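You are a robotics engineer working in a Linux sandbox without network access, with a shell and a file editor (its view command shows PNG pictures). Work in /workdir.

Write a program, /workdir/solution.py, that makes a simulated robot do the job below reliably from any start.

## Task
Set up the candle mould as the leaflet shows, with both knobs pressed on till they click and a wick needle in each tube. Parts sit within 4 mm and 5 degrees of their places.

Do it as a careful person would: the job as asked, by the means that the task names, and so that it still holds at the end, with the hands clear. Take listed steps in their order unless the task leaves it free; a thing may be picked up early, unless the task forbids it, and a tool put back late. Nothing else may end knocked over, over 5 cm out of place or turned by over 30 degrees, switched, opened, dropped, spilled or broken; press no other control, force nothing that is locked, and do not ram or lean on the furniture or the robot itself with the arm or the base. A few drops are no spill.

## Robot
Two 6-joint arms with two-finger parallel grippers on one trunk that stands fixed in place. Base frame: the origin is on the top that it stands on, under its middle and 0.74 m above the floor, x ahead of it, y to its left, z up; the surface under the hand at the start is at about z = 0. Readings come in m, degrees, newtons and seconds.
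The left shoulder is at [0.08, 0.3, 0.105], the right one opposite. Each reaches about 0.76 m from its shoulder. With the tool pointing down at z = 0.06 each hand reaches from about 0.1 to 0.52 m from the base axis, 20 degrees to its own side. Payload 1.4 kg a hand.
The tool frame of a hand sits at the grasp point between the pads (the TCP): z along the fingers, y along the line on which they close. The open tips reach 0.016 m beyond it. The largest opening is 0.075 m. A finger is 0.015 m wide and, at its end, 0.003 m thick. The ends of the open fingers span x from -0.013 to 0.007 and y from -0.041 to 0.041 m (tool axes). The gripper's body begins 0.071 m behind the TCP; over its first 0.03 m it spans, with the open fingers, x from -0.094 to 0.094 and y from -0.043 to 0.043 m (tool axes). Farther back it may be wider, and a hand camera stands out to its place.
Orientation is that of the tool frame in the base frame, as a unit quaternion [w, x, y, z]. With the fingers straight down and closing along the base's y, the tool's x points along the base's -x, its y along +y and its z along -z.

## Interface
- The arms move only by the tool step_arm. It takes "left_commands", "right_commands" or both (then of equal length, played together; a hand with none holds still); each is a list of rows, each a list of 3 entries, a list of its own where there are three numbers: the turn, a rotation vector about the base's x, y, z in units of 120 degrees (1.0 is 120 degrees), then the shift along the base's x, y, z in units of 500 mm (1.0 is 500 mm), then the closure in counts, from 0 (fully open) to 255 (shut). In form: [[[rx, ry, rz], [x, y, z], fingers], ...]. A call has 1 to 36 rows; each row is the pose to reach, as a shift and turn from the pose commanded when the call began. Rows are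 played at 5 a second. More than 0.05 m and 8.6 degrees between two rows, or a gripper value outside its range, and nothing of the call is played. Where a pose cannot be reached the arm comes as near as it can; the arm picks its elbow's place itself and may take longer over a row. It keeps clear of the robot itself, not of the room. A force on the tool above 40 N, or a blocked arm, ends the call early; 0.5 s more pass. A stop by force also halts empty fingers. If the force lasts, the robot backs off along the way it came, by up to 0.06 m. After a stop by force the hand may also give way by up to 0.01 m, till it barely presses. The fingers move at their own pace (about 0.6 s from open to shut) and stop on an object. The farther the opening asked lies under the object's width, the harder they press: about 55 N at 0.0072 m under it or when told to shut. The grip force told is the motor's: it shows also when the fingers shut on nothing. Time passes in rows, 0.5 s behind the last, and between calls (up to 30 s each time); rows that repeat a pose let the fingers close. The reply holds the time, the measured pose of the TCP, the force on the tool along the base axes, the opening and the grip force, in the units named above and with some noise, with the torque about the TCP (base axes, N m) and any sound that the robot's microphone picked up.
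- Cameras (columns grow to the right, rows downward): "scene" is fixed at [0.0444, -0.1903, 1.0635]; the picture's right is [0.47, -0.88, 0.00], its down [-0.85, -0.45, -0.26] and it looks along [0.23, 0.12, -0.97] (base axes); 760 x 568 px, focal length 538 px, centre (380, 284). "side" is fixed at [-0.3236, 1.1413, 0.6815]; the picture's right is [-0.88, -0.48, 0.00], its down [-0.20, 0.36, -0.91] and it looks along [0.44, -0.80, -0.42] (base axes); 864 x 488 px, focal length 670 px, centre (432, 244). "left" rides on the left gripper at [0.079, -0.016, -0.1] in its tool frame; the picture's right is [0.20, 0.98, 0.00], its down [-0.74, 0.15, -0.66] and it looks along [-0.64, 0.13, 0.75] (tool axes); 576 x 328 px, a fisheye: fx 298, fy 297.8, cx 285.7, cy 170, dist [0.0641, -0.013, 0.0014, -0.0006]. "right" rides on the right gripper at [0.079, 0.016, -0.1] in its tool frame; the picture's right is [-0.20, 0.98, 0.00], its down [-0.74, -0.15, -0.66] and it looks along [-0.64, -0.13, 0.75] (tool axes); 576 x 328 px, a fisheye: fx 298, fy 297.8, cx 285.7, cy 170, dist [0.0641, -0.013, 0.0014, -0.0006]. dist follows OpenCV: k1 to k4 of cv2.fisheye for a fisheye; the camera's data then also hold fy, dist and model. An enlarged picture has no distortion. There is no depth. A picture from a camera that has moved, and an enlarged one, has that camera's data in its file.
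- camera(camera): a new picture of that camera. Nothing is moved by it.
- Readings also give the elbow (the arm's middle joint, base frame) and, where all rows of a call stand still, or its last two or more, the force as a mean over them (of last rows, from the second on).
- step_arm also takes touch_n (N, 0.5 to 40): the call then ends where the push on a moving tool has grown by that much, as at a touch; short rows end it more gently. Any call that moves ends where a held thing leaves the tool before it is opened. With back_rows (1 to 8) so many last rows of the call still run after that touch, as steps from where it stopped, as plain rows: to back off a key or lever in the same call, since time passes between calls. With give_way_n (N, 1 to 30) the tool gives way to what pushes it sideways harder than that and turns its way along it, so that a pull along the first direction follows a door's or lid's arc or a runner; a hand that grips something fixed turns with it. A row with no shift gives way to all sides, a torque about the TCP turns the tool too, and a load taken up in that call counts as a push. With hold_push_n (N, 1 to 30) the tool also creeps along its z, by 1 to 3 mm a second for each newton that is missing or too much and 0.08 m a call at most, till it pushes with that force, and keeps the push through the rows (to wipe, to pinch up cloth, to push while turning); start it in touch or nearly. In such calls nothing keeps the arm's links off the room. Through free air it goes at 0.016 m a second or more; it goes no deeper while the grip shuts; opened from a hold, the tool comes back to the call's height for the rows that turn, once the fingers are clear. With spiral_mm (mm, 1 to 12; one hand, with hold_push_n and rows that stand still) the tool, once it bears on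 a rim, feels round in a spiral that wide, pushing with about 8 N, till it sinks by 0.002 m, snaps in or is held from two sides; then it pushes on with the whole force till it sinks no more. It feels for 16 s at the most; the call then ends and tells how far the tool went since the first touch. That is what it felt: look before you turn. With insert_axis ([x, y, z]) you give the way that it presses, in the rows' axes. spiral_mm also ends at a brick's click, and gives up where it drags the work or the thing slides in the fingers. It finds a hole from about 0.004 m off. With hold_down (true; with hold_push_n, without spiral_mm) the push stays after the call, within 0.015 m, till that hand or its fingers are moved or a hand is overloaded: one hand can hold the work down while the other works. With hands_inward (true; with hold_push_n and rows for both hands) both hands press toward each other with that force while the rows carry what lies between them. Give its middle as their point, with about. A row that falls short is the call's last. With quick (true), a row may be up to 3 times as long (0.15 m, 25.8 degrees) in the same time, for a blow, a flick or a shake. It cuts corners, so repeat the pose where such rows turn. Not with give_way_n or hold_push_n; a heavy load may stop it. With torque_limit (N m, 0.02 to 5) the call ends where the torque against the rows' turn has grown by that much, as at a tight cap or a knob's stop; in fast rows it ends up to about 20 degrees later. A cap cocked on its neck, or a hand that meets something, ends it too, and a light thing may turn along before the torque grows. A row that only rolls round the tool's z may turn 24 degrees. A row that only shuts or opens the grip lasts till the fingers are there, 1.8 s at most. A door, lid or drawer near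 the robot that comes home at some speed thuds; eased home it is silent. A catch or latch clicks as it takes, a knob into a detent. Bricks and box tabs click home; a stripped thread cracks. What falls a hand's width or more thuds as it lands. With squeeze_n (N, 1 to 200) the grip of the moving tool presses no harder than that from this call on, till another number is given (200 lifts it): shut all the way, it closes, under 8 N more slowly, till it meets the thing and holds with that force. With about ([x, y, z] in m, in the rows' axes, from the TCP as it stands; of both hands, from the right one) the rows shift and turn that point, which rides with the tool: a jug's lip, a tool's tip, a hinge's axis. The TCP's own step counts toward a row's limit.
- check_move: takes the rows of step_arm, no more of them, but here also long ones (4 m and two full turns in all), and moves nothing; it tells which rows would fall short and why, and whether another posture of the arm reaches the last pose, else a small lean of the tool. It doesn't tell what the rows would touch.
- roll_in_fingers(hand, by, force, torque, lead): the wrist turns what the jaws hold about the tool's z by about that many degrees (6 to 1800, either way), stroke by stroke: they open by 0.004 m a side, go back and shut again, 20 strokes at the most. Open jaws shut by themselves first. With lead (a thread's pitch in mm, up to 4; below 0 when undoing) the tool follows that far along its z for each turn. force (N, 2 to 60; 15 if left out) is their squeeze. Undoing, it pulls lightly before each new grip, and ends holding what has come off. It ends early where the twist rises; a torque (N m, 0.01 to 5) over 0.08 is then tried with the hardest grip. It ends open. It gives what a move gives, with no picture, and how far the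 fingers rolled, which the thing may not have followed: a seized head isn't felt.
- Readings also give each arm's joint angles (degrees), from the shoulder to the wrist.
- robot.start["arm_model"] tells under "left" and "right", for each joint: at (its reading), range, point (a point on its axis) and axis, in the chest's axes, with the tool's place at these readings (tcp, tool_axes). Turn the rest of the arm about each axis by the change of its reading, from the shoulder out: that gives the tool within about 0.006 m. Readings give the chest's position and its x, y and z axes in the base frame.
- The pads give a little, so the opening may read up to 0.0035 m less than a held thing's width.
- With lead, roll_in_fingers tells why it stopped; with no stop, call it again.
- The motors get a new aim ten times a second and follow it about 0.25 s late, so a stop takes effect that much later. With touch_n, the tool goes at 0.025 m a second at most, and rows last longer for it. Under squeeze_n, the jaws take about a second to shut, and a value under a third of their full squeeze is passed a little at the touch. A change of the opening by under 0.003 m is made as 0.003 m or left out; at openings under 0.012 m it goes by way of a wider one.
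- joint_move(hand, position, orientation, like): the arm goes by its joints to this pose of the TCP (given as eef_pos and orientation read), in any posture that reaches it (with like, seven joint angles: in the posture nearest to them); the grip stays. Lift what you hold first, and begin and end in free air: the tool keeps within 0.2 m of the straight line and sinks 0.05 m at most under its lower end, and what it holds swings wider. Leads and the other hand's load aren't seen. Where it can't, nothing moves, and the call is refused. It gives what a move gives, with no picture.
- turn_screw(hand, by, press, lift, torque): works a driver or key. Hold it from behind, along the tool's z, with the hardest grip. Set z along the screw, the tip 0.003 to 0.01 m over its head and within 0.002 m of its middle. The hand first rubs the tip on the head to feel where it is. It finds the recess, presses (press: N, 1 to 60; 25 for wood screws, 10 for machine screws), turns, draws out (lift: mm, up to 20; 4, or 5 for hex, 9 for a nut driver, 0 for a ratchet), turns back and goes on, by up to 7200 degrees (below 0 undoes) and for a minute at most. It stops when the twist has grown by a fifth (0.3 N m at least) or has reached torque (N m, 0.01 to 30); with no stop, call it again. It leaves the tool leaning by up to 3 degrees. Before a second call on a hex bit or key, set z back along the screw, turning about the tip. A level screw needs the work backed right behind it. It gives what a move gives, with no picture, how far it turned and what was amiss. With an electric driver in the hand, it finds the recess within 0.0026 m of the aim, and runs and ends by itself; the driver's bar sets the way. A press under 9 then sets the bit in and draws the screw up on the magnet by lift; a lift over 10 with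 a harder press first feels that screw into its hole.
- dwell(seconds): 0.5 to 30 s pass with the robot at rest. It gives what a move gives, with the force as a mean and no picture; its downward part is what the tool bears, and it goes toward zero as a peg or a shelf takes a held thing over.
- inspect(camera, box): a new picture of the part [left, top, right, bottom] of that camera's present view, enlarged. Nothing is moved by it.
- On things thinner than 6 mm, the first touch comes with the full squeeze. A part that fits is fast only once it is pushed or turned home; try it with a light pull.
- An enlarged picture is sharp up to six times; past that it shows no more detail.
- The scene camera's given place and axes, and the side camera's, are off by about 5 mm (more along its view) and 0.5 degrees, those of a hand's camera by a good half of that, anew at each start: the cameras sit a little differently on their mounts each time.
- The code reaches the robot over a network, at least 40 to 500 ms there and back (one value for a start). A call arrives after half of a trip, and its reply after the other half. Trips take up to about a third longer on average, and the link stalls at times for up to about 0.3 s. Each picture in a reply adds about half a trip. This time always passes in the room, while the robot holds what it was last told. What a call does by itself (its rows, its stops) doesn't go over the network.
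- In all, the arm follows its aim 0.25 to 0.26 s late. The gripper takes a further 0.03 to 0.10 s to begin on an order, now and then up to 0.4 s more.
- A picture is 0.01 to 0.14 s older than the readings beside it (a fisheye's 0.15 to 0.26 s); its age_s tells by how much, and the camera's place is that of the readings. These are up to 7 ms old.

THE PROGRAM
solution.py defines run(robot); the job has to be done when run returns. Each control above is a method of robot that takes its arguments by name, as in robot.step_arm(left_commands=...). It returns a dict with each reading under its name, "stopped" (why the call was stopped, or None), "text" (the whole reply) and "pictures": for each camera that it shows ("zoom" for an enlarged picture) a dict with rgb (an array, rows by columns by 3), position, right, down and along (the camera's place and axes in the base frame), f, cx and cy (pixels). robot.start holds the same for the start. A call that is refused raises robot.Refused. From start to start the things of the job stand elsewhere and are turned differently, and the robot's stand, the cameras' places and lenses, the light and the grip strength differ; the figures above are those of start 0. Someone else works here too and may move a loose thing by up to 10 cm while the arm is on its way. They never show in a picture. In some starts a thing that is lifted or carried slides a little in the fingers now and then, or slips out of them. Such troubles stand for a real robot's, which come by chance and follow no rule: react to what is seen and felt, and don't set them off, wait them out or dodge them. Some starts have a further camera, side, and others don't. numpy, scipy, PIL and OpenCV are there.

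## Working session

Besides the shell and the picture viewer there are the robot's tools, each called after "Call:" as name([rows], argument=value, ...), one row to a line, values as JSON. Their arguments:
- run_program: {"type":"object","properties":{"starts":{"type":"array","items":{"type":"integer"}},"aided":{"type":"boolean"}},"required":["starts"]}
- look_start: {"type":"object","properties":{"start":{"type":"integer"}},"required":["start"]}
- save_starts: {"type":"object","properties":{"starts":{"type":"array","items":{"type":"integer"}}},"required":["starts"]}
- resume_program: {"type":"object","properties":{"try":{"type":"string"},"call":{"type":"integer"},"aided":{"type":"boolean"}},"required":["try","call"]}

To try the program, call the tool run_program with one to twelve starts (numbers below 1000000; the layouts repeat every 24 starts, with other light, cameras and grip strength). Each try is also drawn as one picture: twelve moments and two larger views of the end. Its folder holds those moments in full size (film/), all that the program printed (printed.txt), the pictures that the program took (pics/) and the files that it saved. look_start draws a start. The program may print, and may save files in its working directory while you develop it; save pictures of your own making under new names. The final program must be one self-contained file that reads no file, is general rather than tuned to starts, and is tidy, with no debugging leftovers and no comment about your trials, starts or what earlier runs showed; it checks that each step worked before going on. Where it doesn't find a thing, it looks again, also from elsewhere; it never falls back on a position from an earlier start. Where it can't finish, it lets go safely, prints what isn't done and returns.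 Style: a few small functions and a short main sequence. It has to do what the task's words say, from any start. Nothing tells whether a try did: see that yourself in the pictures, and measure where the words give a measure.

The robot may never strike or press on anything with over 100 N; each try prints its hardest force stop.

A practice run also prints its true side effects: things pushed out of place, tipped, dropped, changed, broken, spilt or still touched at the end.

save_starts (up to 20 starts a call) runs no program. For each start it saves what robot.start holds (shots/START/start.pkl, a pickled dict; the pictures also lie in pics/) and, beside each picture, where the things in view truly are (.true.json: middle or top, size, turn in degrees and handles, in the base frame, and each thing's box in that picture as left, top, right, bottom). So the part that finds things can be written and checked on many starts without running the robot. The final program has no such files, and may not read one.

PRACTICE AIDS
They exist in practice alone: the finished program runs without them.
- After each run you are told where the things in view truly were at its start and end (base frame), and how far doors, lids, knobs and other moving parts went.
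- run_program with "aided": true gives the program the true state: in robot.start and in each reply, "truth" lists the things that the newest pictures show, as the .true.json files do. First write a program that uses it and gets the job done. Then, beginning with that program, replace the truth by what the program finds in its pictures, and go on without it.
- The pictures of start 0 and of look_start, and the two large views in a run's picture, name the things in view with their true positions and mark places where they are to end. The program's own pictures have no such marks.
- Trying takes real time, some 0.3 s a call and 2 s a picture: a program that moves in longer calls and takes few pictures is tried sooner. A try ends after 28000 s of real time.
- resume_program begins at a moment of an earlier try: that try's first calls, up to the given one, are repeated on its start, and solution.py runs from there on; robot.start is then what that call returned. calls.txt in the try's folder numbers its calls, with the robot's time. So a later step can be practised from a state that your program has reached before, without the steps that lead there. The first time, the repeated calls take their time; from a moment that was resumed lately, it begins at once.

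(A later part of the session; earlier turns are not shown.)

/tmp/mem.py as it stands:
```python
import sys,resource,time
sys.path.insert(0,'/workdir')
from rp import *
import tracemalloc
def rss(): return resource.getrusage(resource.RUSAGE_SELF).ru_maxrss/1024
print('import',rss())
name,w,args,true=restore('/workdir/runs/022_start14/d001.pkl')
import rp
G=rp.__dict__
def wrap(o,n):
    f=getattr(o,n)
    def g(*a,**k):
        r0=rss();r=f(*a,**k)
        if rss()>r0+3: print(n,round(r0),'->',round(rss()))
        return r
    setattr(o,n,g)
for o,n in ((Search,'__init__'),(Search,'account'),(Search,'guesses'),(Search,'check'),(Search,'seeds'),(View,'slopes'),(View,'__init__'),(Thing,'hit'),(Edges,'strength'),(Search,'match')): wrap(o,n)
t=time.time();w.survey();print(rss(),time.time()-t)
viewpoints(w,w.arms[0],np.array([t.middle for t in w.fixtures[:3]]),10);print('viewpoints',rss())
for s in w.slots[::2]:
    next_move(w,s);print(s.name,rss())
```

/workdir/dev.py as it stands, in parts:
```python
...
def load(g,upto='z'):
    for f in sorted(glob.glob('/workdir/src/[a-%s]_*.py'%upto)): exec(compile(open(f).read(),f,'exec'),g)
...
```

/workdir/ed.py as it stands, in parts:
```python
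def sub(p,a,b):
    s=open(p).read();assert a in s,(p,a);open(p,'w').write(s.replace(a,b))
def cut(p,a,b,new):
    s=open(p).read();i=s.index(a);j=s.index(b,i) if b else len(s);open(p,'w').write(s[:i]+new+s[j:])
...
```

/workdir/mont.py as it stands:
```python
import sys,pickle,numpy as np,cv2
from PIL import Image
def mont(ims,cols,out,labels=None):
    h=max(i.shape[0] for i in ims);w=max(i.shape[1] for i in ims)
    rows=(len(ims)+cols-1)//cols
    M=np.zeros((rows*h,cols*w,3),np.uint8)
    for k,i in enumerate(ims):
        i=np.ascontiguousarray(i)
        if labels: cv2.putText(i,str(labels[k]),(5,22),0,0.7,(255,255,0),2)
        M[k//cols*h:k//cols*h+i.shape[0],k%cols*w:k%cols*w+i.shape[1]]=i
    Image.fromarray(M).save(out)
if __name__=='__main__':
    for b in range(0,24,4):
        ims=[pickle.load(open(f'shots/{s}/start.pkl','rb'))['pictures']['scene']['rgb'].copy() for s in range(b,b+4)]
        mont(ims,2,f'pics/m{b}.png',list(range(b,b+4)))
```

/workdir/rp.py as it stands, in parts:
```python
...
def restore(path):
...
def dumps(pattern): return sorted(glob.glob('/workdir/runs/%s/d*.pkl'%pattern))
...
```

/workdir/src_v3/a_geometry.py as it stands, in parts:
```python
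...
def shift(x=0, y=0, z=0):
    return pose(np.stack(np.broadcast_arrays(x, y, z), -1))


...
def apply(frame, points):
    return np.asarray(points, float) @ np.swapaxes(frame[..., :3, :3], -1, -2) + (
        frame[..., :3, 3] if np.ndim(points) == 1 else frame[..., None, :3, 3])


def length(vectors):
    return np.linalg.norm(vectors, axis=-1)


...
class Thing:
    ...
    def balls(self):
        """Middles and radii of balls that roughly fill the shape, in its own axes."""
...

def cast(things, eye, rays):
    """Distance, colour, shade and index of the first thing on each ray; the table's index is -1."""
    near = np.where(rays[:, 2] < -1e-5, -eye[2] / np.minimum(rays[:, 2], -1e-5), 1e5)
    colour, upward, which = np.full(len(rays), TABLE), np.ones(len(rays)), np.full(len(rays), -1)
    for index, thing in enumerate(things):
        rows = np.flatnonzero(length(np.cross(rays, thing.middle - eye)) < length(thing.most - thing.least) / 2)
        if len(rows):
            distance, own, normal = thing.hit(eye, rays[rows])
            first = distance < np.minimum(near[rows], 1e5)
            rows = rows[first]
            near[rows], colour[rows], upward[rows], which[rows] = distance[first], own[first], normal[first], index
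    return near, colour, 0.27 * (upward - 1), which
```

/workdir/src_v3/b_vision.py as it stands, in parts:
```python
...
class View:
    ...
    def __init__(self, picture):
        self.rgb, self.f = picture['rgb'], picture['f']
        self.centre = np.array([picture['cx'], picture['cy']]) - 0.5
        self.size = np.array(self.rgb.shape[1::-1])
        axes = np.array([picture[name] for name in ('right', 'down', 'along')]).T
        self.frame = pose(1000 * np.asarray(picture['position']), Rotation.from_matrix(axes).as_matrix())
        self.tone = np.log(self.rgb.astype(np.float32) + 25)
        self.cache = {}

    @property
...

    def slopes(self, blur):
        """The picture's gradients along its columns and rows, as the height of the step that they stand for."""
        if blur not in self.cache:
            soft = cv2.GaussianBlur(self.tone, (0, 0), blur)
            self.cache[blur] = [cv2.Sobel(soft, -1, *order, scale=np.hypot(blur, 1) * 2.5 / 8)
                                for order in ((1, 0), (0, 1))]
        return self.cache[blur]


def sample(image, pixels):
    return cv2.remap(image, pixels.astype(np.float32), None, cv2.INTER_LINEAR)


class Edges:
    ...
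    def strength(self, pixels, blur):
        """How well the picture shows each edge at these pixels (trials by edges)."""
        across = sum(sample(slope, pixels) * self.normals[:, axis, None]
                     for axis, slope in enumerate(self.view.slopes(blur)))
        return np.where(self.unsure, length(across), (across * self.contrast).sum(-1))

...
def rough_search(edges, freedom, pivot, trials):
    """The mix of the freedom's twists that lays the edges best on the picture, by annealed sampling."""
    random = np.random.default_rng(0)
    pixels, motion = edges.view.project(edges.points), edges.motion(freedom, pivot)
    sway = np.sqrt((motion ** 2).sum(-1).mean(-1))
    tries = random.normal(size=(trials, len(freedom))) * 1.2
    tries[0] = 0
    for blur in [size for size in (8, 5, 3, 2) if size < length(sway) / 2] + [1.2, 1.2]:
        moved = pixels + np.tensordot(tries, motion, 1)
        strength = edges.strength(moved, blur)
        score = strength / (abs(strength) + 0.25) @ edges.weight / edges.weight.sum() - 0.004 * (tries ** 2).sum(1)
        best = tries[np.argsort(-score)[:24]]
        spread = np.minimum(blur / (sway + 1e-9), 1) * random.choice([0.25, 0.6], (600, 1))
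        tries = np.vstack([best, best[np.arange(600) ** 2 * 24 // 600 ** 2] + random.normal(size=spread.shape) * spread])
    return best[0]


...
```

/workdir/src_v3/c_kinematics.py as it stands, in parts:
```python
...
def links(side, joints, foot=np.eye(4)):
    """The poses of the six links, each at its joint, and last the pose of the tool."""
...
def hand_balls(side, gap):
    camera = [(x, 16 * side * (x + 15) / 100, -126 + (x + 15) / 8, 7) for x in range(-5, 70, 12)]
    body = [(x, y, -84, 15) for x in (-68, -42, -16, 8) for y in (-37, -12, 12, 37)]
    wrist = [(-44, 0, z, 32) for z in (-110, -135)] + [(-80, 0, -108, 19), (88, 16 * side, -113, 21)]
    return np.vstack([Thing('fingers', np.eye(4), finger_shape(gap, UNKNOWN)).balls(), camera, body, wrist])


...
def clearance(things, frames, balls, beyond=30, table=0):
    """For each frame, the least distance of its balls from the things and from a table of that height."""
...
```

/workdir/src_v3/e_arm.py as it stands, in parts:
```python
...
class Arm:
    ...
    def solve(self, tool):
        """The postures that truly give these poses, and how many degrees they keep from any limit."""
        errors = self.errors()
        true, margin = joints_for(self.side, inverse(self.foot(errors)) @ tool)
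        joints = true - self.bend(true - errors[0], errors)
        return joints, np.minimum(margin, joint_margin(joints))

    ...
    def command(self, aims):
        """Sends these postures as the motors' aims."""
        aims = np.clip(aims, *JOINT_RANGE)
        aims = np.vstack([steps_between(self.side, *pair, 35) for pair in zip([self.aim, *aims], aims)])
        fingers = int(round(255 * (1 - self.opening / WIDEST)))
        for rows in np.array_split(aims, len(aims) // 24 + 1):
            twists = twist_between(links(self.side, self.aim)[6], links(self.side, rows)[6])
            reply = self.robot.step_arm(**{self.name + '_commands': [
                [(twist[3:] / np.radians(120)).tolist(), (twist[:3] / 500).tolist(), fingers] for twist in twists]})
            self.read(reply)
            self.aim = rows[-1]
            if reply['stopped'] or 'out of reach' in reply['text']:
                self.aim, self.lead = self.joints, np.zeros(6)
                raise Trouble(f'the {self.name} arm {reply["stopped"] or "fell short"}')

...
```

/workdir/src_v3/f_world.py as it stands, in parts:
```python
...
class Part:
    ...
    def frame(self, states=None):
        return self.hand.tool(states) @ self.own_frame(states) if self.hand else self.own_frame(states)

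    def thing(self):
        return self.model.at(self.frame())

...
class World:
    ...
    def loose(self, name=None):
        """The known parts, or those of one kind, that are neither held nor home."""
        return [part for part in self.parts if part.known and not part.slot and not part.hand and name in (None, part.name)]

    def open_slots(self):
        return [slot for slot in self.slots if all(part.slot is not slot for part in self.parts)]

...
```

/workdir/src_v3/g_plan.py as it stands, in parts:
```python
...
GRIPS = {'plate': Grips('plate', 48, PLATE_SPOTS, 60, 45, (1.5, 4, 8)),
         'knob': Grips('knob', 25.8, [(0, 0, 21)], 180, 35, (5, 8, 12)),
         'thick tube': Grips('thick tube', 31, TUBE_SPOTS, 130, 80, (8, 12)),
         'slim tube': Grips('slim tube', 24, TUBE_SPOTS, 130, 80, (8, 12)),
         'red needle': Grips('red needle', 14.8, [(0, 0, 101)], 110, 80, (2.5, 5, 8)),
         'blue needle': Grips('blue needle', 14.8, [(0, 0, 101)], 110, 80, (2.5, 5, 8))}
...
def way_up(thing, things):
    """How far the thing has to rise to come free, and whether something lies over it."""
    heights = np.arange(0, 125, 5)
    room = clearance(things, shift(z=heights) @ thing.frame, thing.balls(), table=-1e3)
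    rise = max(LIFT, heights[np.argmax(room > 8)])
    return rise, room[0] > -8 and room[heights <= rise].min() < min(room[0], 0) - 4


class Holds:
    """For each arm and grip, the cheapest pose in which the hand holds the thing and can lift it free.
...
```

View /workdir/pics/v.png

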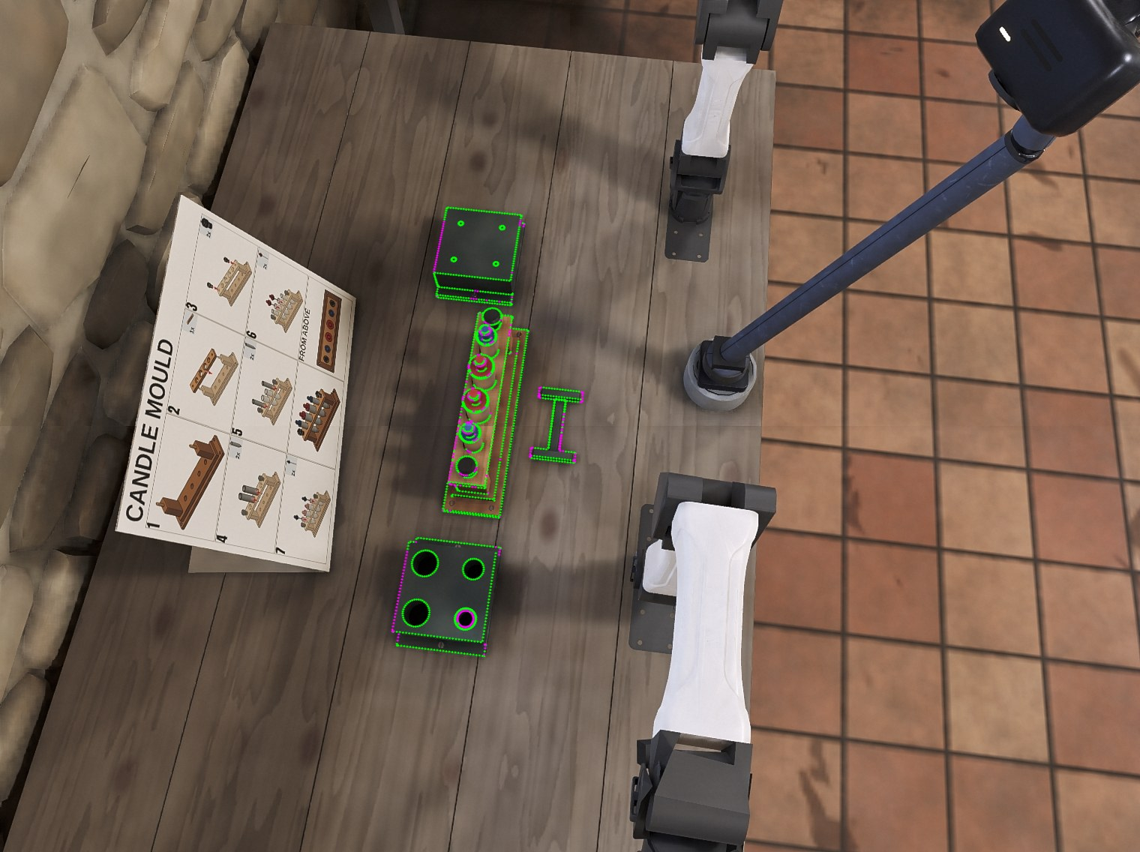

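View /workdir/runs/022_start10/film.png

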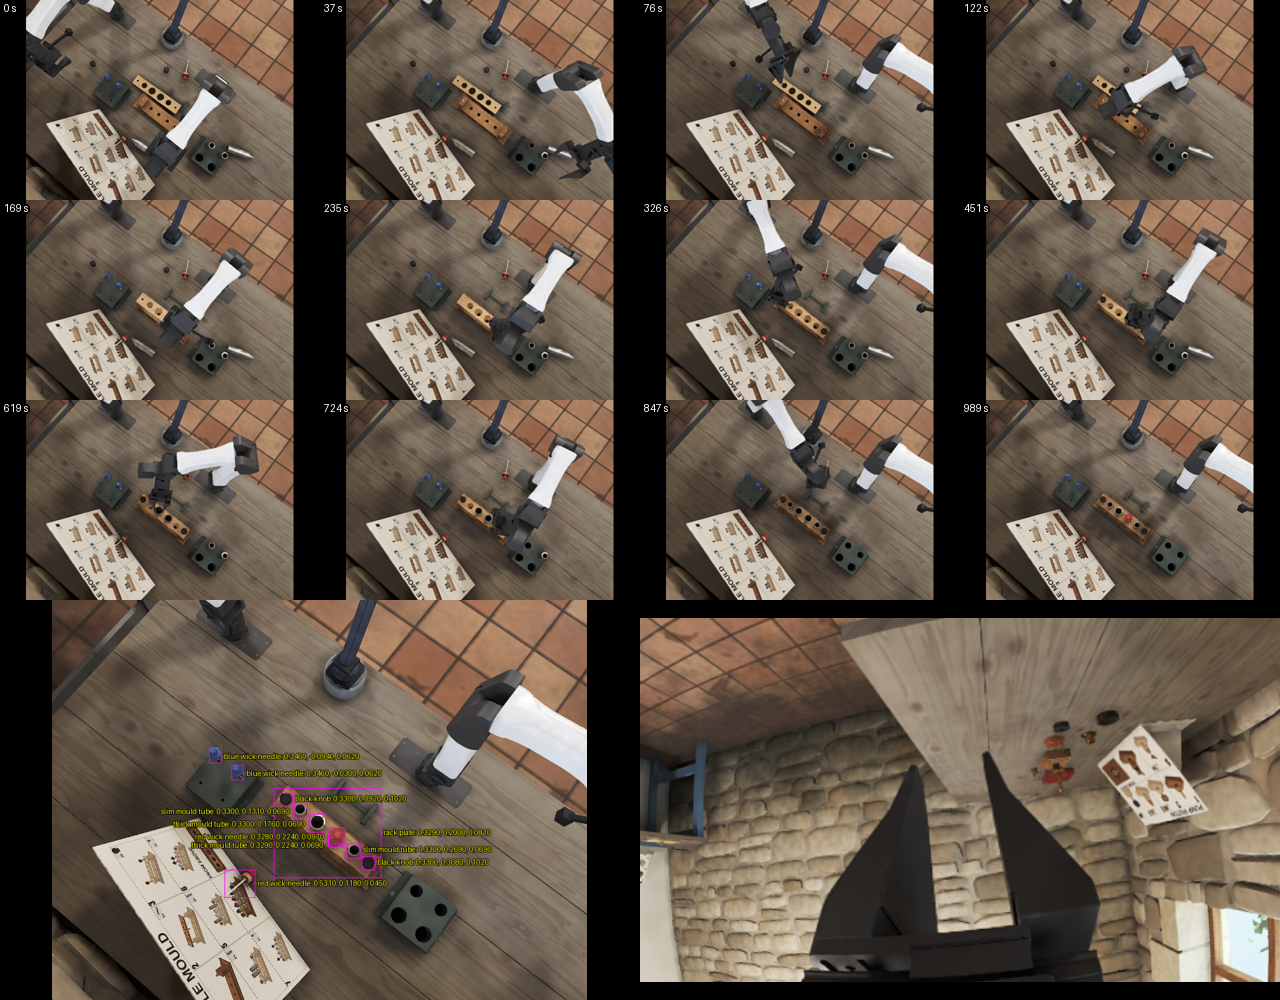

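```bash
cd /workdir && grep -n "red needle" runs/022_start10/log.txt | head -5 | cut -c1-200; tail -30 runs/022_start10/log.txt | cut -c1-170; python - <<'E'
import json,glob
for f in glob.glob('/workdir/shots/10/pics/*scene.true.json'):
    for t in json.load(open(f)) if isinstance(json.load(open(f)),list) else json.load(open(f)).get('things'):
        if 'red' in t['name'] or 'leaf' in t['name']: print(t)
E
cat dev.py | head -60
```

```text
12:    v1 part red needle ok q0.88 len479 moved [-0.1 -0.   0.1] [-0.1  0.2  0. ] err [-2.4  0.4 -0. ] true [-250.  -54.   11.] yaw 115.0 tilt 80
13:    v1 part red needle ok q0.76 len496 moved [-0.4  0.3  1.1] [-0.4 -1.9  0.6] err [-1.   0.2 -0.4] true [202. -82.  45.] yaw 53.0 tilt 139
351:> carry  red needle[-252.  -54.   11.] move(right cost 10.7 lean 90 at [13.5  0.  99. ])to[ 0. 24. 97.] call 526 t1010
352:  > take  red needle[-252.  -54.   11.] move(right cost 10.7 lean 90 at [13.5  0.  99. ])to[ 0. 24. 97.] call 528 t1012
356:    v65 part red needle ok q0.89 len504 moved [ 1.7  0.7 -0.3] [ 0.2 -0.5  0.1] err [-0.7  1.  -0.3] true [-250.  -54.   11.] yaw 115.0 tilt 80
> move_home   to[  0. -24.  97.] call 626 t1102
> let_go  left call 626 t1102
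  glide [0. 0. 0.] off [ 0.   0.1 -0. ] [-0.  0.  0.] F [ 0.4 -0.5 -0.1] gap 37.6 lead 0.2 call 627
> let_go  right call 627 t1103
  glide [0. 0. 0.] off [-0.1 -0.   0.1] [-0.  0. -0.] F [ 0.1 -0.4  0.6] gap 28.5 lead 0.4 call 628
> look_round  call 628 t1104
  > survey  call 628 t1104
    v78 fixtures  ok q0.74 len5346 moved [-0. -0. -0.] [ 0. -0.  0.] 
> move_home   to[  0. -24.  97.] call 632 t1109
> let_go  left call 632 t1109
  glide [0. 0. 0.] off [0. 0. 0.] [0. 0. 0.] F [ 0.3  0.2 -0.1] gap 37.6 lead 0.2 call 633
> let_go  right call 633 t1110
  glide [0. 0. 0.] off [-0.  -0.   0.1] [-0. -0. -0.] F [-0.1  1.  -0.4] gap 28.5 lead 0.4 call 634
> look_round  call 634 t1111
  > survey  call 634 t1111
    v79 fixtures  ok q0.73 len5346 moved [-0. -0. -0.] [ 0. -0.  0.] 
> move_home   to[  0. -24.  97.] call 638 t1116
> let_go  left call 638 t1117
  glide [0. 0. 0.] off [0. 0. 0.] [0. 0. 0.] F [ 0.4  0.1 -0.1] gap 37.6 lead 0.2 call 639
> let_go  right call 639 t1117
  glide [0. 0. 0.] off [-0.  -0.   0.1] [-0. -0. -0.] F [ 1.2 -0.2  0.4] gap 28.5 lead 0.4 call 640
> look_round  call 640 t1118
  > survey  call 640 t1118
    v80 fixtures  ok q0.74 len5346 moved [-0. -0. -0.] [ 0. -0.  0.] 
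> move_home   to[  0. -24.  97.] call 644 t1123
> let_go  left call 644 t1123
  glide [0. 0. 0.] off [ 0.   0.1 -0. ] [-0.  0.  0.] F [-0.6 -0.5  0.1] gap 37.6 lead 0.2 call 645
> let_go  right call 645 t1124
  glide [0. 0. 0.] off [-0.1  0.2  0. ] [-0.  0. -0.] F [0.2 0.1 0. ] gap 28.5 lead 0.4 call 646
end t1125
{'name': 'red wick needle', 'centre': [0.079, 0.146, 0.011], 'size': [0.033, 0.033, 0.108], 'yaw': 115.0, 'tilt': 80, 'foot_top_z': [-0.015, 0.037], 'box': [443, 169, 463, 227]}
{'name': 'red wick needle', 'centre': [0.531, 0.118, 0.045], 'size': [0.033, 0.033, 0.108], 'yaw': 53.0, 'tilt': 139, 'foot_top_z': [-0.011, 0.101], 'box': [245, 383, 288, 422]}
{'name': 'candle mould leaflet', 'centre': [0.622, 0.124, 0.133], 'size': [0.42, 0.193, 0.265], 'yaw': -104.0, 'tilt': 0, 'foot_top_z': [0.0, 0.265], 'box': [56, 310, 366, 568]}
import glob,pickle,sys,time,json
import numpy as np,cv2
from PIL import Image
from mont import mont
np.set_printoptions(precision=2,suppress=True,linewidth=200)
def load(g,upto='z'):
    for f in sorted(glob.glob('/workdir/src/[a-%s]_*.py'%upto)): exec(compile(open(f).read(),f,'exec'),g)
def draw(view,edges=None,found=None,scale=1,img=None):
    im=cv2.resize(view.rgb,None,fx=scale,fy=scale,interpolation=cv2.INTER_CUBIC) if img is None else img
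    if edges is not None:
        for k,p in enumerate(view.project(edges.points)):
            c=(0,255,0) if found is None or found[k] else (255,0,255)
            cv2.circle(im,tuple(np.round(((p+0.5)*scale-0.5)*16).astype(int).tolist()),14,c,-1,cv2.LINE_AA,4)
    return im
KIND={'rack plate':'plate','black knob':'knob','thick mould tube':'thick tube','slim mould tube':'slim tube','red wick needle':'red needle','blue wick needle':'blue needle'}
def true_things(g,T):
    out=[]
    for t in T:
        if t['name'] not in KIND: continue
        n=KIND[t['name']];c=np.array(t['centre'])*1000
        F=g['turn'](2,t['yaw']+90) if n=='plate' else g['turn'](2,t['yaw'])@g['turn'](0,t['tilt'])
        out.append(g['Thing'](n,g['shift'](*c)@F@g['shift'](0,0,-t['size'][2]*500)))
    return out
def true_fix(g,T):
    sl=np.mean([t['centre'] for t in T if t['name'].startswith('slim')],0)*1000;R=g['shift'](sl[0]+21,sl[1]-260,0);Th=g['Thing'];sh=g['shift']
    return [Th(n,R) for n in g['FIXTURES']]
def survey_data(s):
    return pickle.load(open(glob.glob('/workdir/runs/00[89]_start%d/exp4.pkl'%s)[0],'rb'))
def stitched(P):
    T=P['tiles'];return dict(T[0],rgb=np.vstack([np.hstack([T[0]['rgb'],T[1]['rgb']]),np.hstack([T[2]['rgb'],T[3]['rgb']])]))
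def true_world(g,s):
    from truth import truth
    T=truth(s);W=true_fix(g,T)+true_things(g,T)
    for t in T:
        if 'leaflet' in t['name']: W.append(g['Thing']('leaflet',g['shift'](t['centre'][0]*1000,t['centre'][1]*1000)@g['turn'](2,t['yaw']+90)))
    return W
```

```bash
cd /workdir && cat > /tmp/t10.py <<'E'
import sys
sys.path.insert(0,'/workdir')
from rp import *
name,w,args,true=restore(dumps('022_start10')[-1])
part=w.loose('red needle')[0];th=part.thing();print(th.middle,th.axis,apply(th.frame,[0,0,101]),th.frame[:3,3])
things=w.things(part,*w.arms)
print(way_up(th,things),clearance(things,shift(z=np.arange(0,60,5))@th.frame,th.balls(),table=-1e3))
H=Holds(w.arms,th,things);P=Holds(w.arms,w.open_slots()[0],things)
g=GRIPS['red needle']
for k in range(len(g.tools)):
    G=g.tools[k];lean=np.degrees(np.arctan2(-G[:2,2].sum(),-G[2,2]))
    if np.isfinite(H.costs[:,k]).any():
        out=[]
        for a,arm in enumerate(w.arms):
            t=H.tools[a,k];j,m=arm.solve(shift(z=np.linspace(0,55,4))@t);fr=arm.links(j);b=hand_balls(arm.side,24.8)
            out.append('%.0f m%.0f room %s'%(H.costs[a,k],m.min(),{o.name:round(clearance([o],fr[6],b,30,-1e3).min()) for o in things if clearance([o],fr[6],b,30,-1e3).min()<12}) + ' tab %.1f'%clearance([],fr[6],b).min())
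        print('%.0f'%lean,G[:3,3],out,P.costs[:,k])
E
OMP_NUM_THREADS=1 python /tmp/t10.py
```

```text
[523.96 116.33  44.69] [-0.65  0.02 -0.76] [493.39 117.48   9.  ] [559.08 115.01  85.68]
(55, np.False_) [ 2.27  4.72  7.17  9.62 12.07 14.52 16.97 19.42 21.87 24.32 26.77 29.22]
-70 [-12.    0.  107.5] ["362 m37 room {'base': -22, 'plate': -2, 'thick tube': 5, 'slim tube': -10} tab -51.0", "362 m39 room {'base': -22, 'plate': -5, 'knob': -4, 'slim tube': -6} tab -51.0"] [1.6 inf]
-70 [ -9.65   0.   106.64] ["372 m37 room {'base': -23, 'plate': -1, 'thick tube': 8, 'slim tube': -7} tab -51.8", "372 m39 room {'leaflet': 11, 'base': -23, 'plate': -3, 'knob': -3, 'slim tube': -5} tab -51.8"] [2.34  inf]
-60 [-10.69   0.   109.48] ["746 m15 room {'base': -21, 'plate': -18, 'thick tube': -8, 'slim tube': 4} tab -75.9", "746 m34 room {'base': -21, 'plate': -21, 'knob': -16, 'slim tube': 6} tab -75.9"] [0.03  inf]
-60 [ -8.53   0.   108.23] ["754 m15 room {'base': -21, 'plate': -16, 'thick tube': -5, 'slim tube': 5} tab -76.3", "754 m34 room {'leaflet': 10, 'base': -21, 'plate': -19, 'knob': -14, 'slim tube': 8} tab -76.4"] [0.24  inf]
-60 [ -5.93   0.   106.73] ["763 m15 room {'leaflet': 12, 'base': -20, 'plate': -13, 'thick tube': -2, 'slim tube': 7} tab -76.8", "763 m34 room {'leaflet': 7, 'base': -20, 'plate': -16, 'knob': -12, 'slim tube': 10} tab -76.8"] [1.18 5.16]
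-50 [ -9.06   0.   111.21] ["inf m-2 room {'base': -10, 'plate': -30, 'thick tube': 8, 'knob': -13, 'slim tube': -21} tab -100.7", "1222 m21 room {'leaflet': 11, 'base': -29, 'plate': -31, 'knob': -20, 'slim tube': 4} tab -98.9"] [0.86  inf]
-50 [ -7.14   0.   109.6 ] ["inf m-1 room {'base': -10, 'plate': -30, 'thick tube': 9, 'knob': -12, 'slim tube': -19} tab -100.7", "1220 m11 room {'leaflet': 8, 'base': -4, 'plate': -8, 'knob': 1} tab -98.7"] [0.57  inf]
-50 [ -4.84   0.   107.67] ["inf m-1 room {'leaflet': 10, 'base': -10, 'plate': -27, 'thick tube': 10, 'knob': -10, 'slim tube': -16} tab -100.7", "1216 m12 room {'leaflet': 5, 'base': -2, 'plate': -7, 'knob': 2} tab -98.6"] [0.85  inf]
90 [13.5  0.  99. ] ["268 m4 room {'leaflet': 7, 'base': 2, 'needle holder': -12} tab -42.6", "inf m-108 room {'needle holder': -50, 'blue needle': -12} tab -48.5"] [2.75 0.37]
90 [11.  0. 99.] ["281 m4 room {'leaflet': 6, 'base': 2, 'needle holder': -10} tab -43.8", "inf m-108 room {'needle holder': -49, 'blue needle': -13} tab -47.9"] [2.66 0.42]
90 [ 8.  0. 99.] ["297 m3 room {'leaflet': 4, 'base': 1, 'needle holder': -8} tab -45.2", "inf m-108 room {'needle holder': -49, 'blue needle': -14} tab -47.3"] [2.53 0.45]
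```

```bash
cd /workdir && awk '/let_go  right/{f=1} f' runs/022_start14/log.txt | grep -v "glide\|let_go\|look_round\|cmd\|fixtures" | head -24 | cut -c1-170; cat tp.py; cat ts.py | head -50
```

```text
  > survey  call 777 t1203
    lost ['slim tube']
    v96 part slim tube ok q0.61 len204 moved [-0.1  0.1  0. ] [ 0.  0. -0.] err [-25.7 226.5  -1.9] true [ 1. 68. 69.] yaw -165.0 tilt 0
> move_home   to[-0. 69. 69.] call 781 t1208
> carry  slim tube[-25. 295.  67.] move(left cost 4.6 lean 30 at [  5.7   0.  114.9])to[-0. 69. 69.] call 781 t1212
  > take  slim tube[-25. 295.  67.] move(left cost 4.6 lean 30 at [  5.7   0.  114.9])to[-0. 69. 69.] call 781 t1212
    v97 part slim tube FAIL q0.19 len312 moved [0. 0. 0.] [0. 0. 0.] err [-25.7 226.5  -1.9] true [ 1. 68. 69.] yaw -165.0 tilt 0
    TROUBLE the slim tube is not where it was
  TROUBLE the slim tube is not where it was
  > survey  call 792 t1221
    v98 part slim tube ok q0.62 len204 moved [-0.1  0.1  0. ] [-0.  0. -0.] err [-25.7 226.5  -1.9] true [ 1. 68. 69.] yaw -165.0 tilt 0
> move_home   to[-0. 69. 69.] call 796 t1227
> carry  slim tube[-25. 295.  67.] move(left cost 4.6 lean 30 at [  5.7   0.  114.9])to[-0. 69. 69.] call 796 t1231
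  > take  slim tube[-25. 295.  67.] move(left cost 4.6 lean 30 at [  5.7   0.  114.9])to[-0. 69. 69.] call 796 t1231
    v99 part slim tube FAIL q0.19 len315 moved [0. 0. 0.] [0. 0. 0.] err [-25.7 226.5  -1.9] true [ 1. 68. 69.] yaw -165.0 tilt 0
    TROUBLE the slim tube is not where it was
  TROUBLE the slim tube is not where it was
  > survey  call 806 t1240
    v100 part slim tube ok q0.62 len204 moved [-0.   0.1  0. ] [-0.  0. -0.] err [-25.7 226.5  -1.9] true [ 1. 68. 69.] yaw -165.0 tilt 0
> move_home   to[-0. 69. 69.] call 810 t1246
> carry  slim tube[-25. 295.  67.] move(left cost 4.6 lean 30 at [  5.7   0.  114.9])to[-0. 69. 69.] call 810 t1249
  > take  slim tube[-25. 295.  67.] move(left cost 4.6 lean 30 at [  5.7   0.  114.9])to[-0. 69. 69.] call 810 t1249
    v101 part slim tube FAIL q0.14 len317 moved [0. 0. 0.] [0. 0. 0.] err [-25.7 226.5  -1.9] true [ 1. 68. 69.] yaw -165.0 tilt 0
    TROUBLE the slim tube is not where it was
from dev import *;load(globals(),'g')
class R: start={h+k:v for h,y in(('left',.3),('right',-.3)) for k,v in(('_eef_pos',[.395,y,.12]),('_orientation',[0,0,1,0]),('_finger_gap',.075))}
SL=[('plate',0,74,40)]+[('knob',y,86,35) for y in(108,-108)]+[('thick tube',y,8,90) for y in(24,-24)]+[('slim tube',y,8,90) for y in(69,-69)]+[('red needle',y,41,97) for y in(24,-24)]+[('blue needle',y,41,97) for y in(69,-69)]
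def one(s):
    W=true_world(globals(),s);B=Belief();arms=[Arm(R,h,B) for h in SIDES];o=W[0].frame;out='%2d'%s;t0=time.time()
    fixed=[w for w in W if w.name not in GRIPS]+stand_things();loose=[w for w in W if w.name in GRIPS];done=[]
    for n,y,z,rise in SL:
        c=[w for w in loose if w.name==n]
        if not c: out+=' %s?'%n[:2];continue
        M=[Move(arms,t,o@shift(0,y,z),rise,fixed+done+[w for w in loose if w is not t]) for t in c];k=np.argmin([m.cost for m in M]);m=M[k]
        out+=' %s:%.0f'%(n[:2],m.cost)+('%s%+.0f'%(m.arm.name[0],np.degrees(np.arctan2(-m.grip[:2,2].sum(),-m.grip[2,2]))) if m.cost<1e9 else '')
        loose.remove(c[k]);done.append(Thing(n,o@shift(0,y,z)))
    return out+' t%.0f'%(time.time()-t0)
if __name__=='__main__':
    from multiprocessing import Pool
    print({k:len(g.tools) for k,g in GRIPS.items()})
    for o in Pool(2).imap(one,[int(a) for a in sys.argv[1:]] or range(24)): print(o,flush=True)
from dev import *;load(globals())
def err(t,W):
    c=[w for w in W if w.name==t.name]
    if not c: return np.zeros(4)
    w=min(c,key=lambda w:length(w.middle-t.middle));k=2 if t.name not in('plate','leaflet','base') else 1
    d=w.frame[:3,k]@t.frame[:3,k];return np.r_[t.middle-w.middle,np.degrees(np.arccos(np.clip(abs(d) if k==1 else max(d,w.axis@(t.axis*[-1,-1,1])),-1,1)))]
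def one(s):
    P=survey_data(s)[2];W=true_world(globals(),s);v=View(stitched(P));t0=time.time()
    known=stand_things()+arm_things(-1,P['park']['left'],75)+arm_things(1,P['park']['right'],75)
    S=Search(v,known);k,q=S.find('fixtures',[]);out='%d fix %.2f %s'%(s,q,(k.frame[:3,3]-W[0].frame[:3,3]).round())
    v.frame=W[0].frame@inverse(k.frame)@v.frame;fix=W[:4]
    S=Search(v,known+fix);L,q=S.find('leaflet',[]);S.add(L);out+=' leaf %.2f %s'%(q,err(L,W).round());found=[L]
    for n,spots,z in(('slim tube',SLIM_NESTS,8),('blue needle',NEEDLE_NESTS,8)):
        out+='\n   nest'
        for p in spots:
            t,q=S.check(Thing(n,fix[0].frame@shift(*p,z)),freedom([1.5,1.5,0],[2,2,0]));out+=' %.2f'%q
            if q>.4: S.add(t);found.append(t)
    out=out.replace('\n   nest',' |')
    for n,c in(('plate',1),('thick tube',2),('knob',2),('red needle',2)):
        for i in range(c+1):
            t,q=S.find(n,fix+[L])
            if i==c: out+=' (%.2f%s)'%(q,t.middle.round() if q>.5 else '');break
            e=err(t,W) if t else np.full(4,99)
            out+=' %s %.2f'%(n[:2],q)+(' %s'%e.round() if length(e[:3])>4 or e[3]>4 else '')
            if t: S.add(t);found.append(t)
    im=None
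    for t in found: im=draw(v,Edges(v,[t],[o for o in S.known if o is not t],3),img=im)
    Image.fromarray(im).save('pics/s%d.png'%s)
    return out+' t%.0f'%(time.time()-t0)
if __name__=='__main__':
    from multiprocessing import Pool
    for o in Pool(2).imap(one,[int(a) for a in sys.argv[1:]] or range(24)): print(o,flush=True)
```

```bash
cd /workdir && cat ed.py && cat > /tmp/e3.py <<'E'
import sys;sys.path.insert(0,'/workdir')
from ed import *
# memory
sub(V,"""        self.tone = np.log(self.rgb.astype(np.float32) + 25)
        self.cache = {}
""","""        self.tone = np.log(self.rgb.astype(np.float32) + 25)
""")
cut(V,"    def slopes(self, blur):","def sample(image",'''    def slopes(self, pixels, blur):
        """The gradients along columns and rows at these pixels, as the height of the step that they stand for."""
        margin = 3 * blur + 2
        low = np.clip(pixels.min((0, 1)) - margin, 0, self.size - 8).astype(int)
        high = np.maximum(pixels.max((0, 1)) + margin, low + 8).astype(int)
        soft = cv2.GaussianBlur(self.tone[low[1]:high[1], low[0]:high[0]], (0, 0), blur)
        return [sample(cv2.Sobel(soft, -1, *order, scale=np.hypot(blur, 1) * 2.5 / 8), pixels - low)
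                for order in ((1, 0), (0, 1))]


''')
sub(V,"""        across = sum(sample(slope, pixels) * self.normals[:, axis, None]
                     for axis, slope in enumerate(self.view.slopes(blur)))
""","""        across = sum(slope * self.normals[:, axis, None] for axis, slope in enumerate(self.view.slopes(pixels, blur)))
""")
sub(V,"""    for blur in [size for size in (8, 5, 3, 2) if size < length(sway) / 2] + [1.2, 1.2]:
        moved = pixels + np.tensordot(tries, motion, 1)
        strength = edges.strength(moved, blur)
        score = strength / (abs(strength) + 0.25) @ edges.weight / edges.weight.sum() - 0.004 * (tries ** 2).sum(1)
        best = tries[np.argsort(-score)[:24]]
""","""
    def scores(mixes):
        strength = edges.strength(pixels + np.tensordot(mixes, motion, 1), blur)
        return strength / (abs(strength) + 0.25) @ edges.weight / edges.weight.sum() - 0.004 * (mixes ** 2).sum(1)

    for blur in [size for size in (8, 5, 3, 2) if size < length(sway) / 2] + [1.2, 1.2]:
        best = tries[np.argsort(-np.hstack([scores(batch) for batch in batches(tries, 700)]))[:24]]
""")
sub(G,"""def cast(things, eye, rays):""",'''def batches(rows, size):
    return [rows[start:start + size] for start in range(0, len(rows), size)]


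def cast(things, eye, rays):''')
sub(G,"""        rows = np.flatnonzero(length(np.cross(rays, thing.middle - eye)) < length(thing.most - thing.least) / 2)
        if len(rows):
""","""        close = length(np.cross(rays, thing.middle - eye)) < length(thing.most - thing.least) / 2
        for rows in batches(np.flatnonzero(close), 3000):
""")
sub(A,"for rows in np.array_split(aims, len(aims) // 24 + 1):","for rows in batches(aims, 24):")
E
python /tmp/e3.py && OMP_NUM_THREADS=1 python /tmp/mem.py
```

```text
def sub(p,a,b):
    s=open(p).read();assert a in s,(p,a);open(p,'w').write(s.replace(a,b))
def cut(p,a,b,new):
    s=open(p).read();i=s.index(a);j=s.index(b,i) if b else len(s);open(p,'w').write(s[:i]+new+s[j:])
G,V,K,S,A,W,P,T,J=['/workdir/src/'+n+'.py' for n in 'a_geometry b_vision c_kinematics d_search e_arm f_world g_plan h_travel i_job'.split()]
H='/workdir/hooks.py'
import 91.734375
__init__ 105 -> 140
hit 208 -> 211
account 198 -> 242
__init__ 140 -> 242
account 242 -> 246
__init__ 242 -> 246
account 272 -> 312
__init__ 246 -> 312
311.765625 24.749029874801636
viewpoints 311.765625
plate 311.765625
knob 311.765625
thick tube 423.3984375
slim tube 423.3984375
red needle 423.3984375
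blue needle 423.3984375
```

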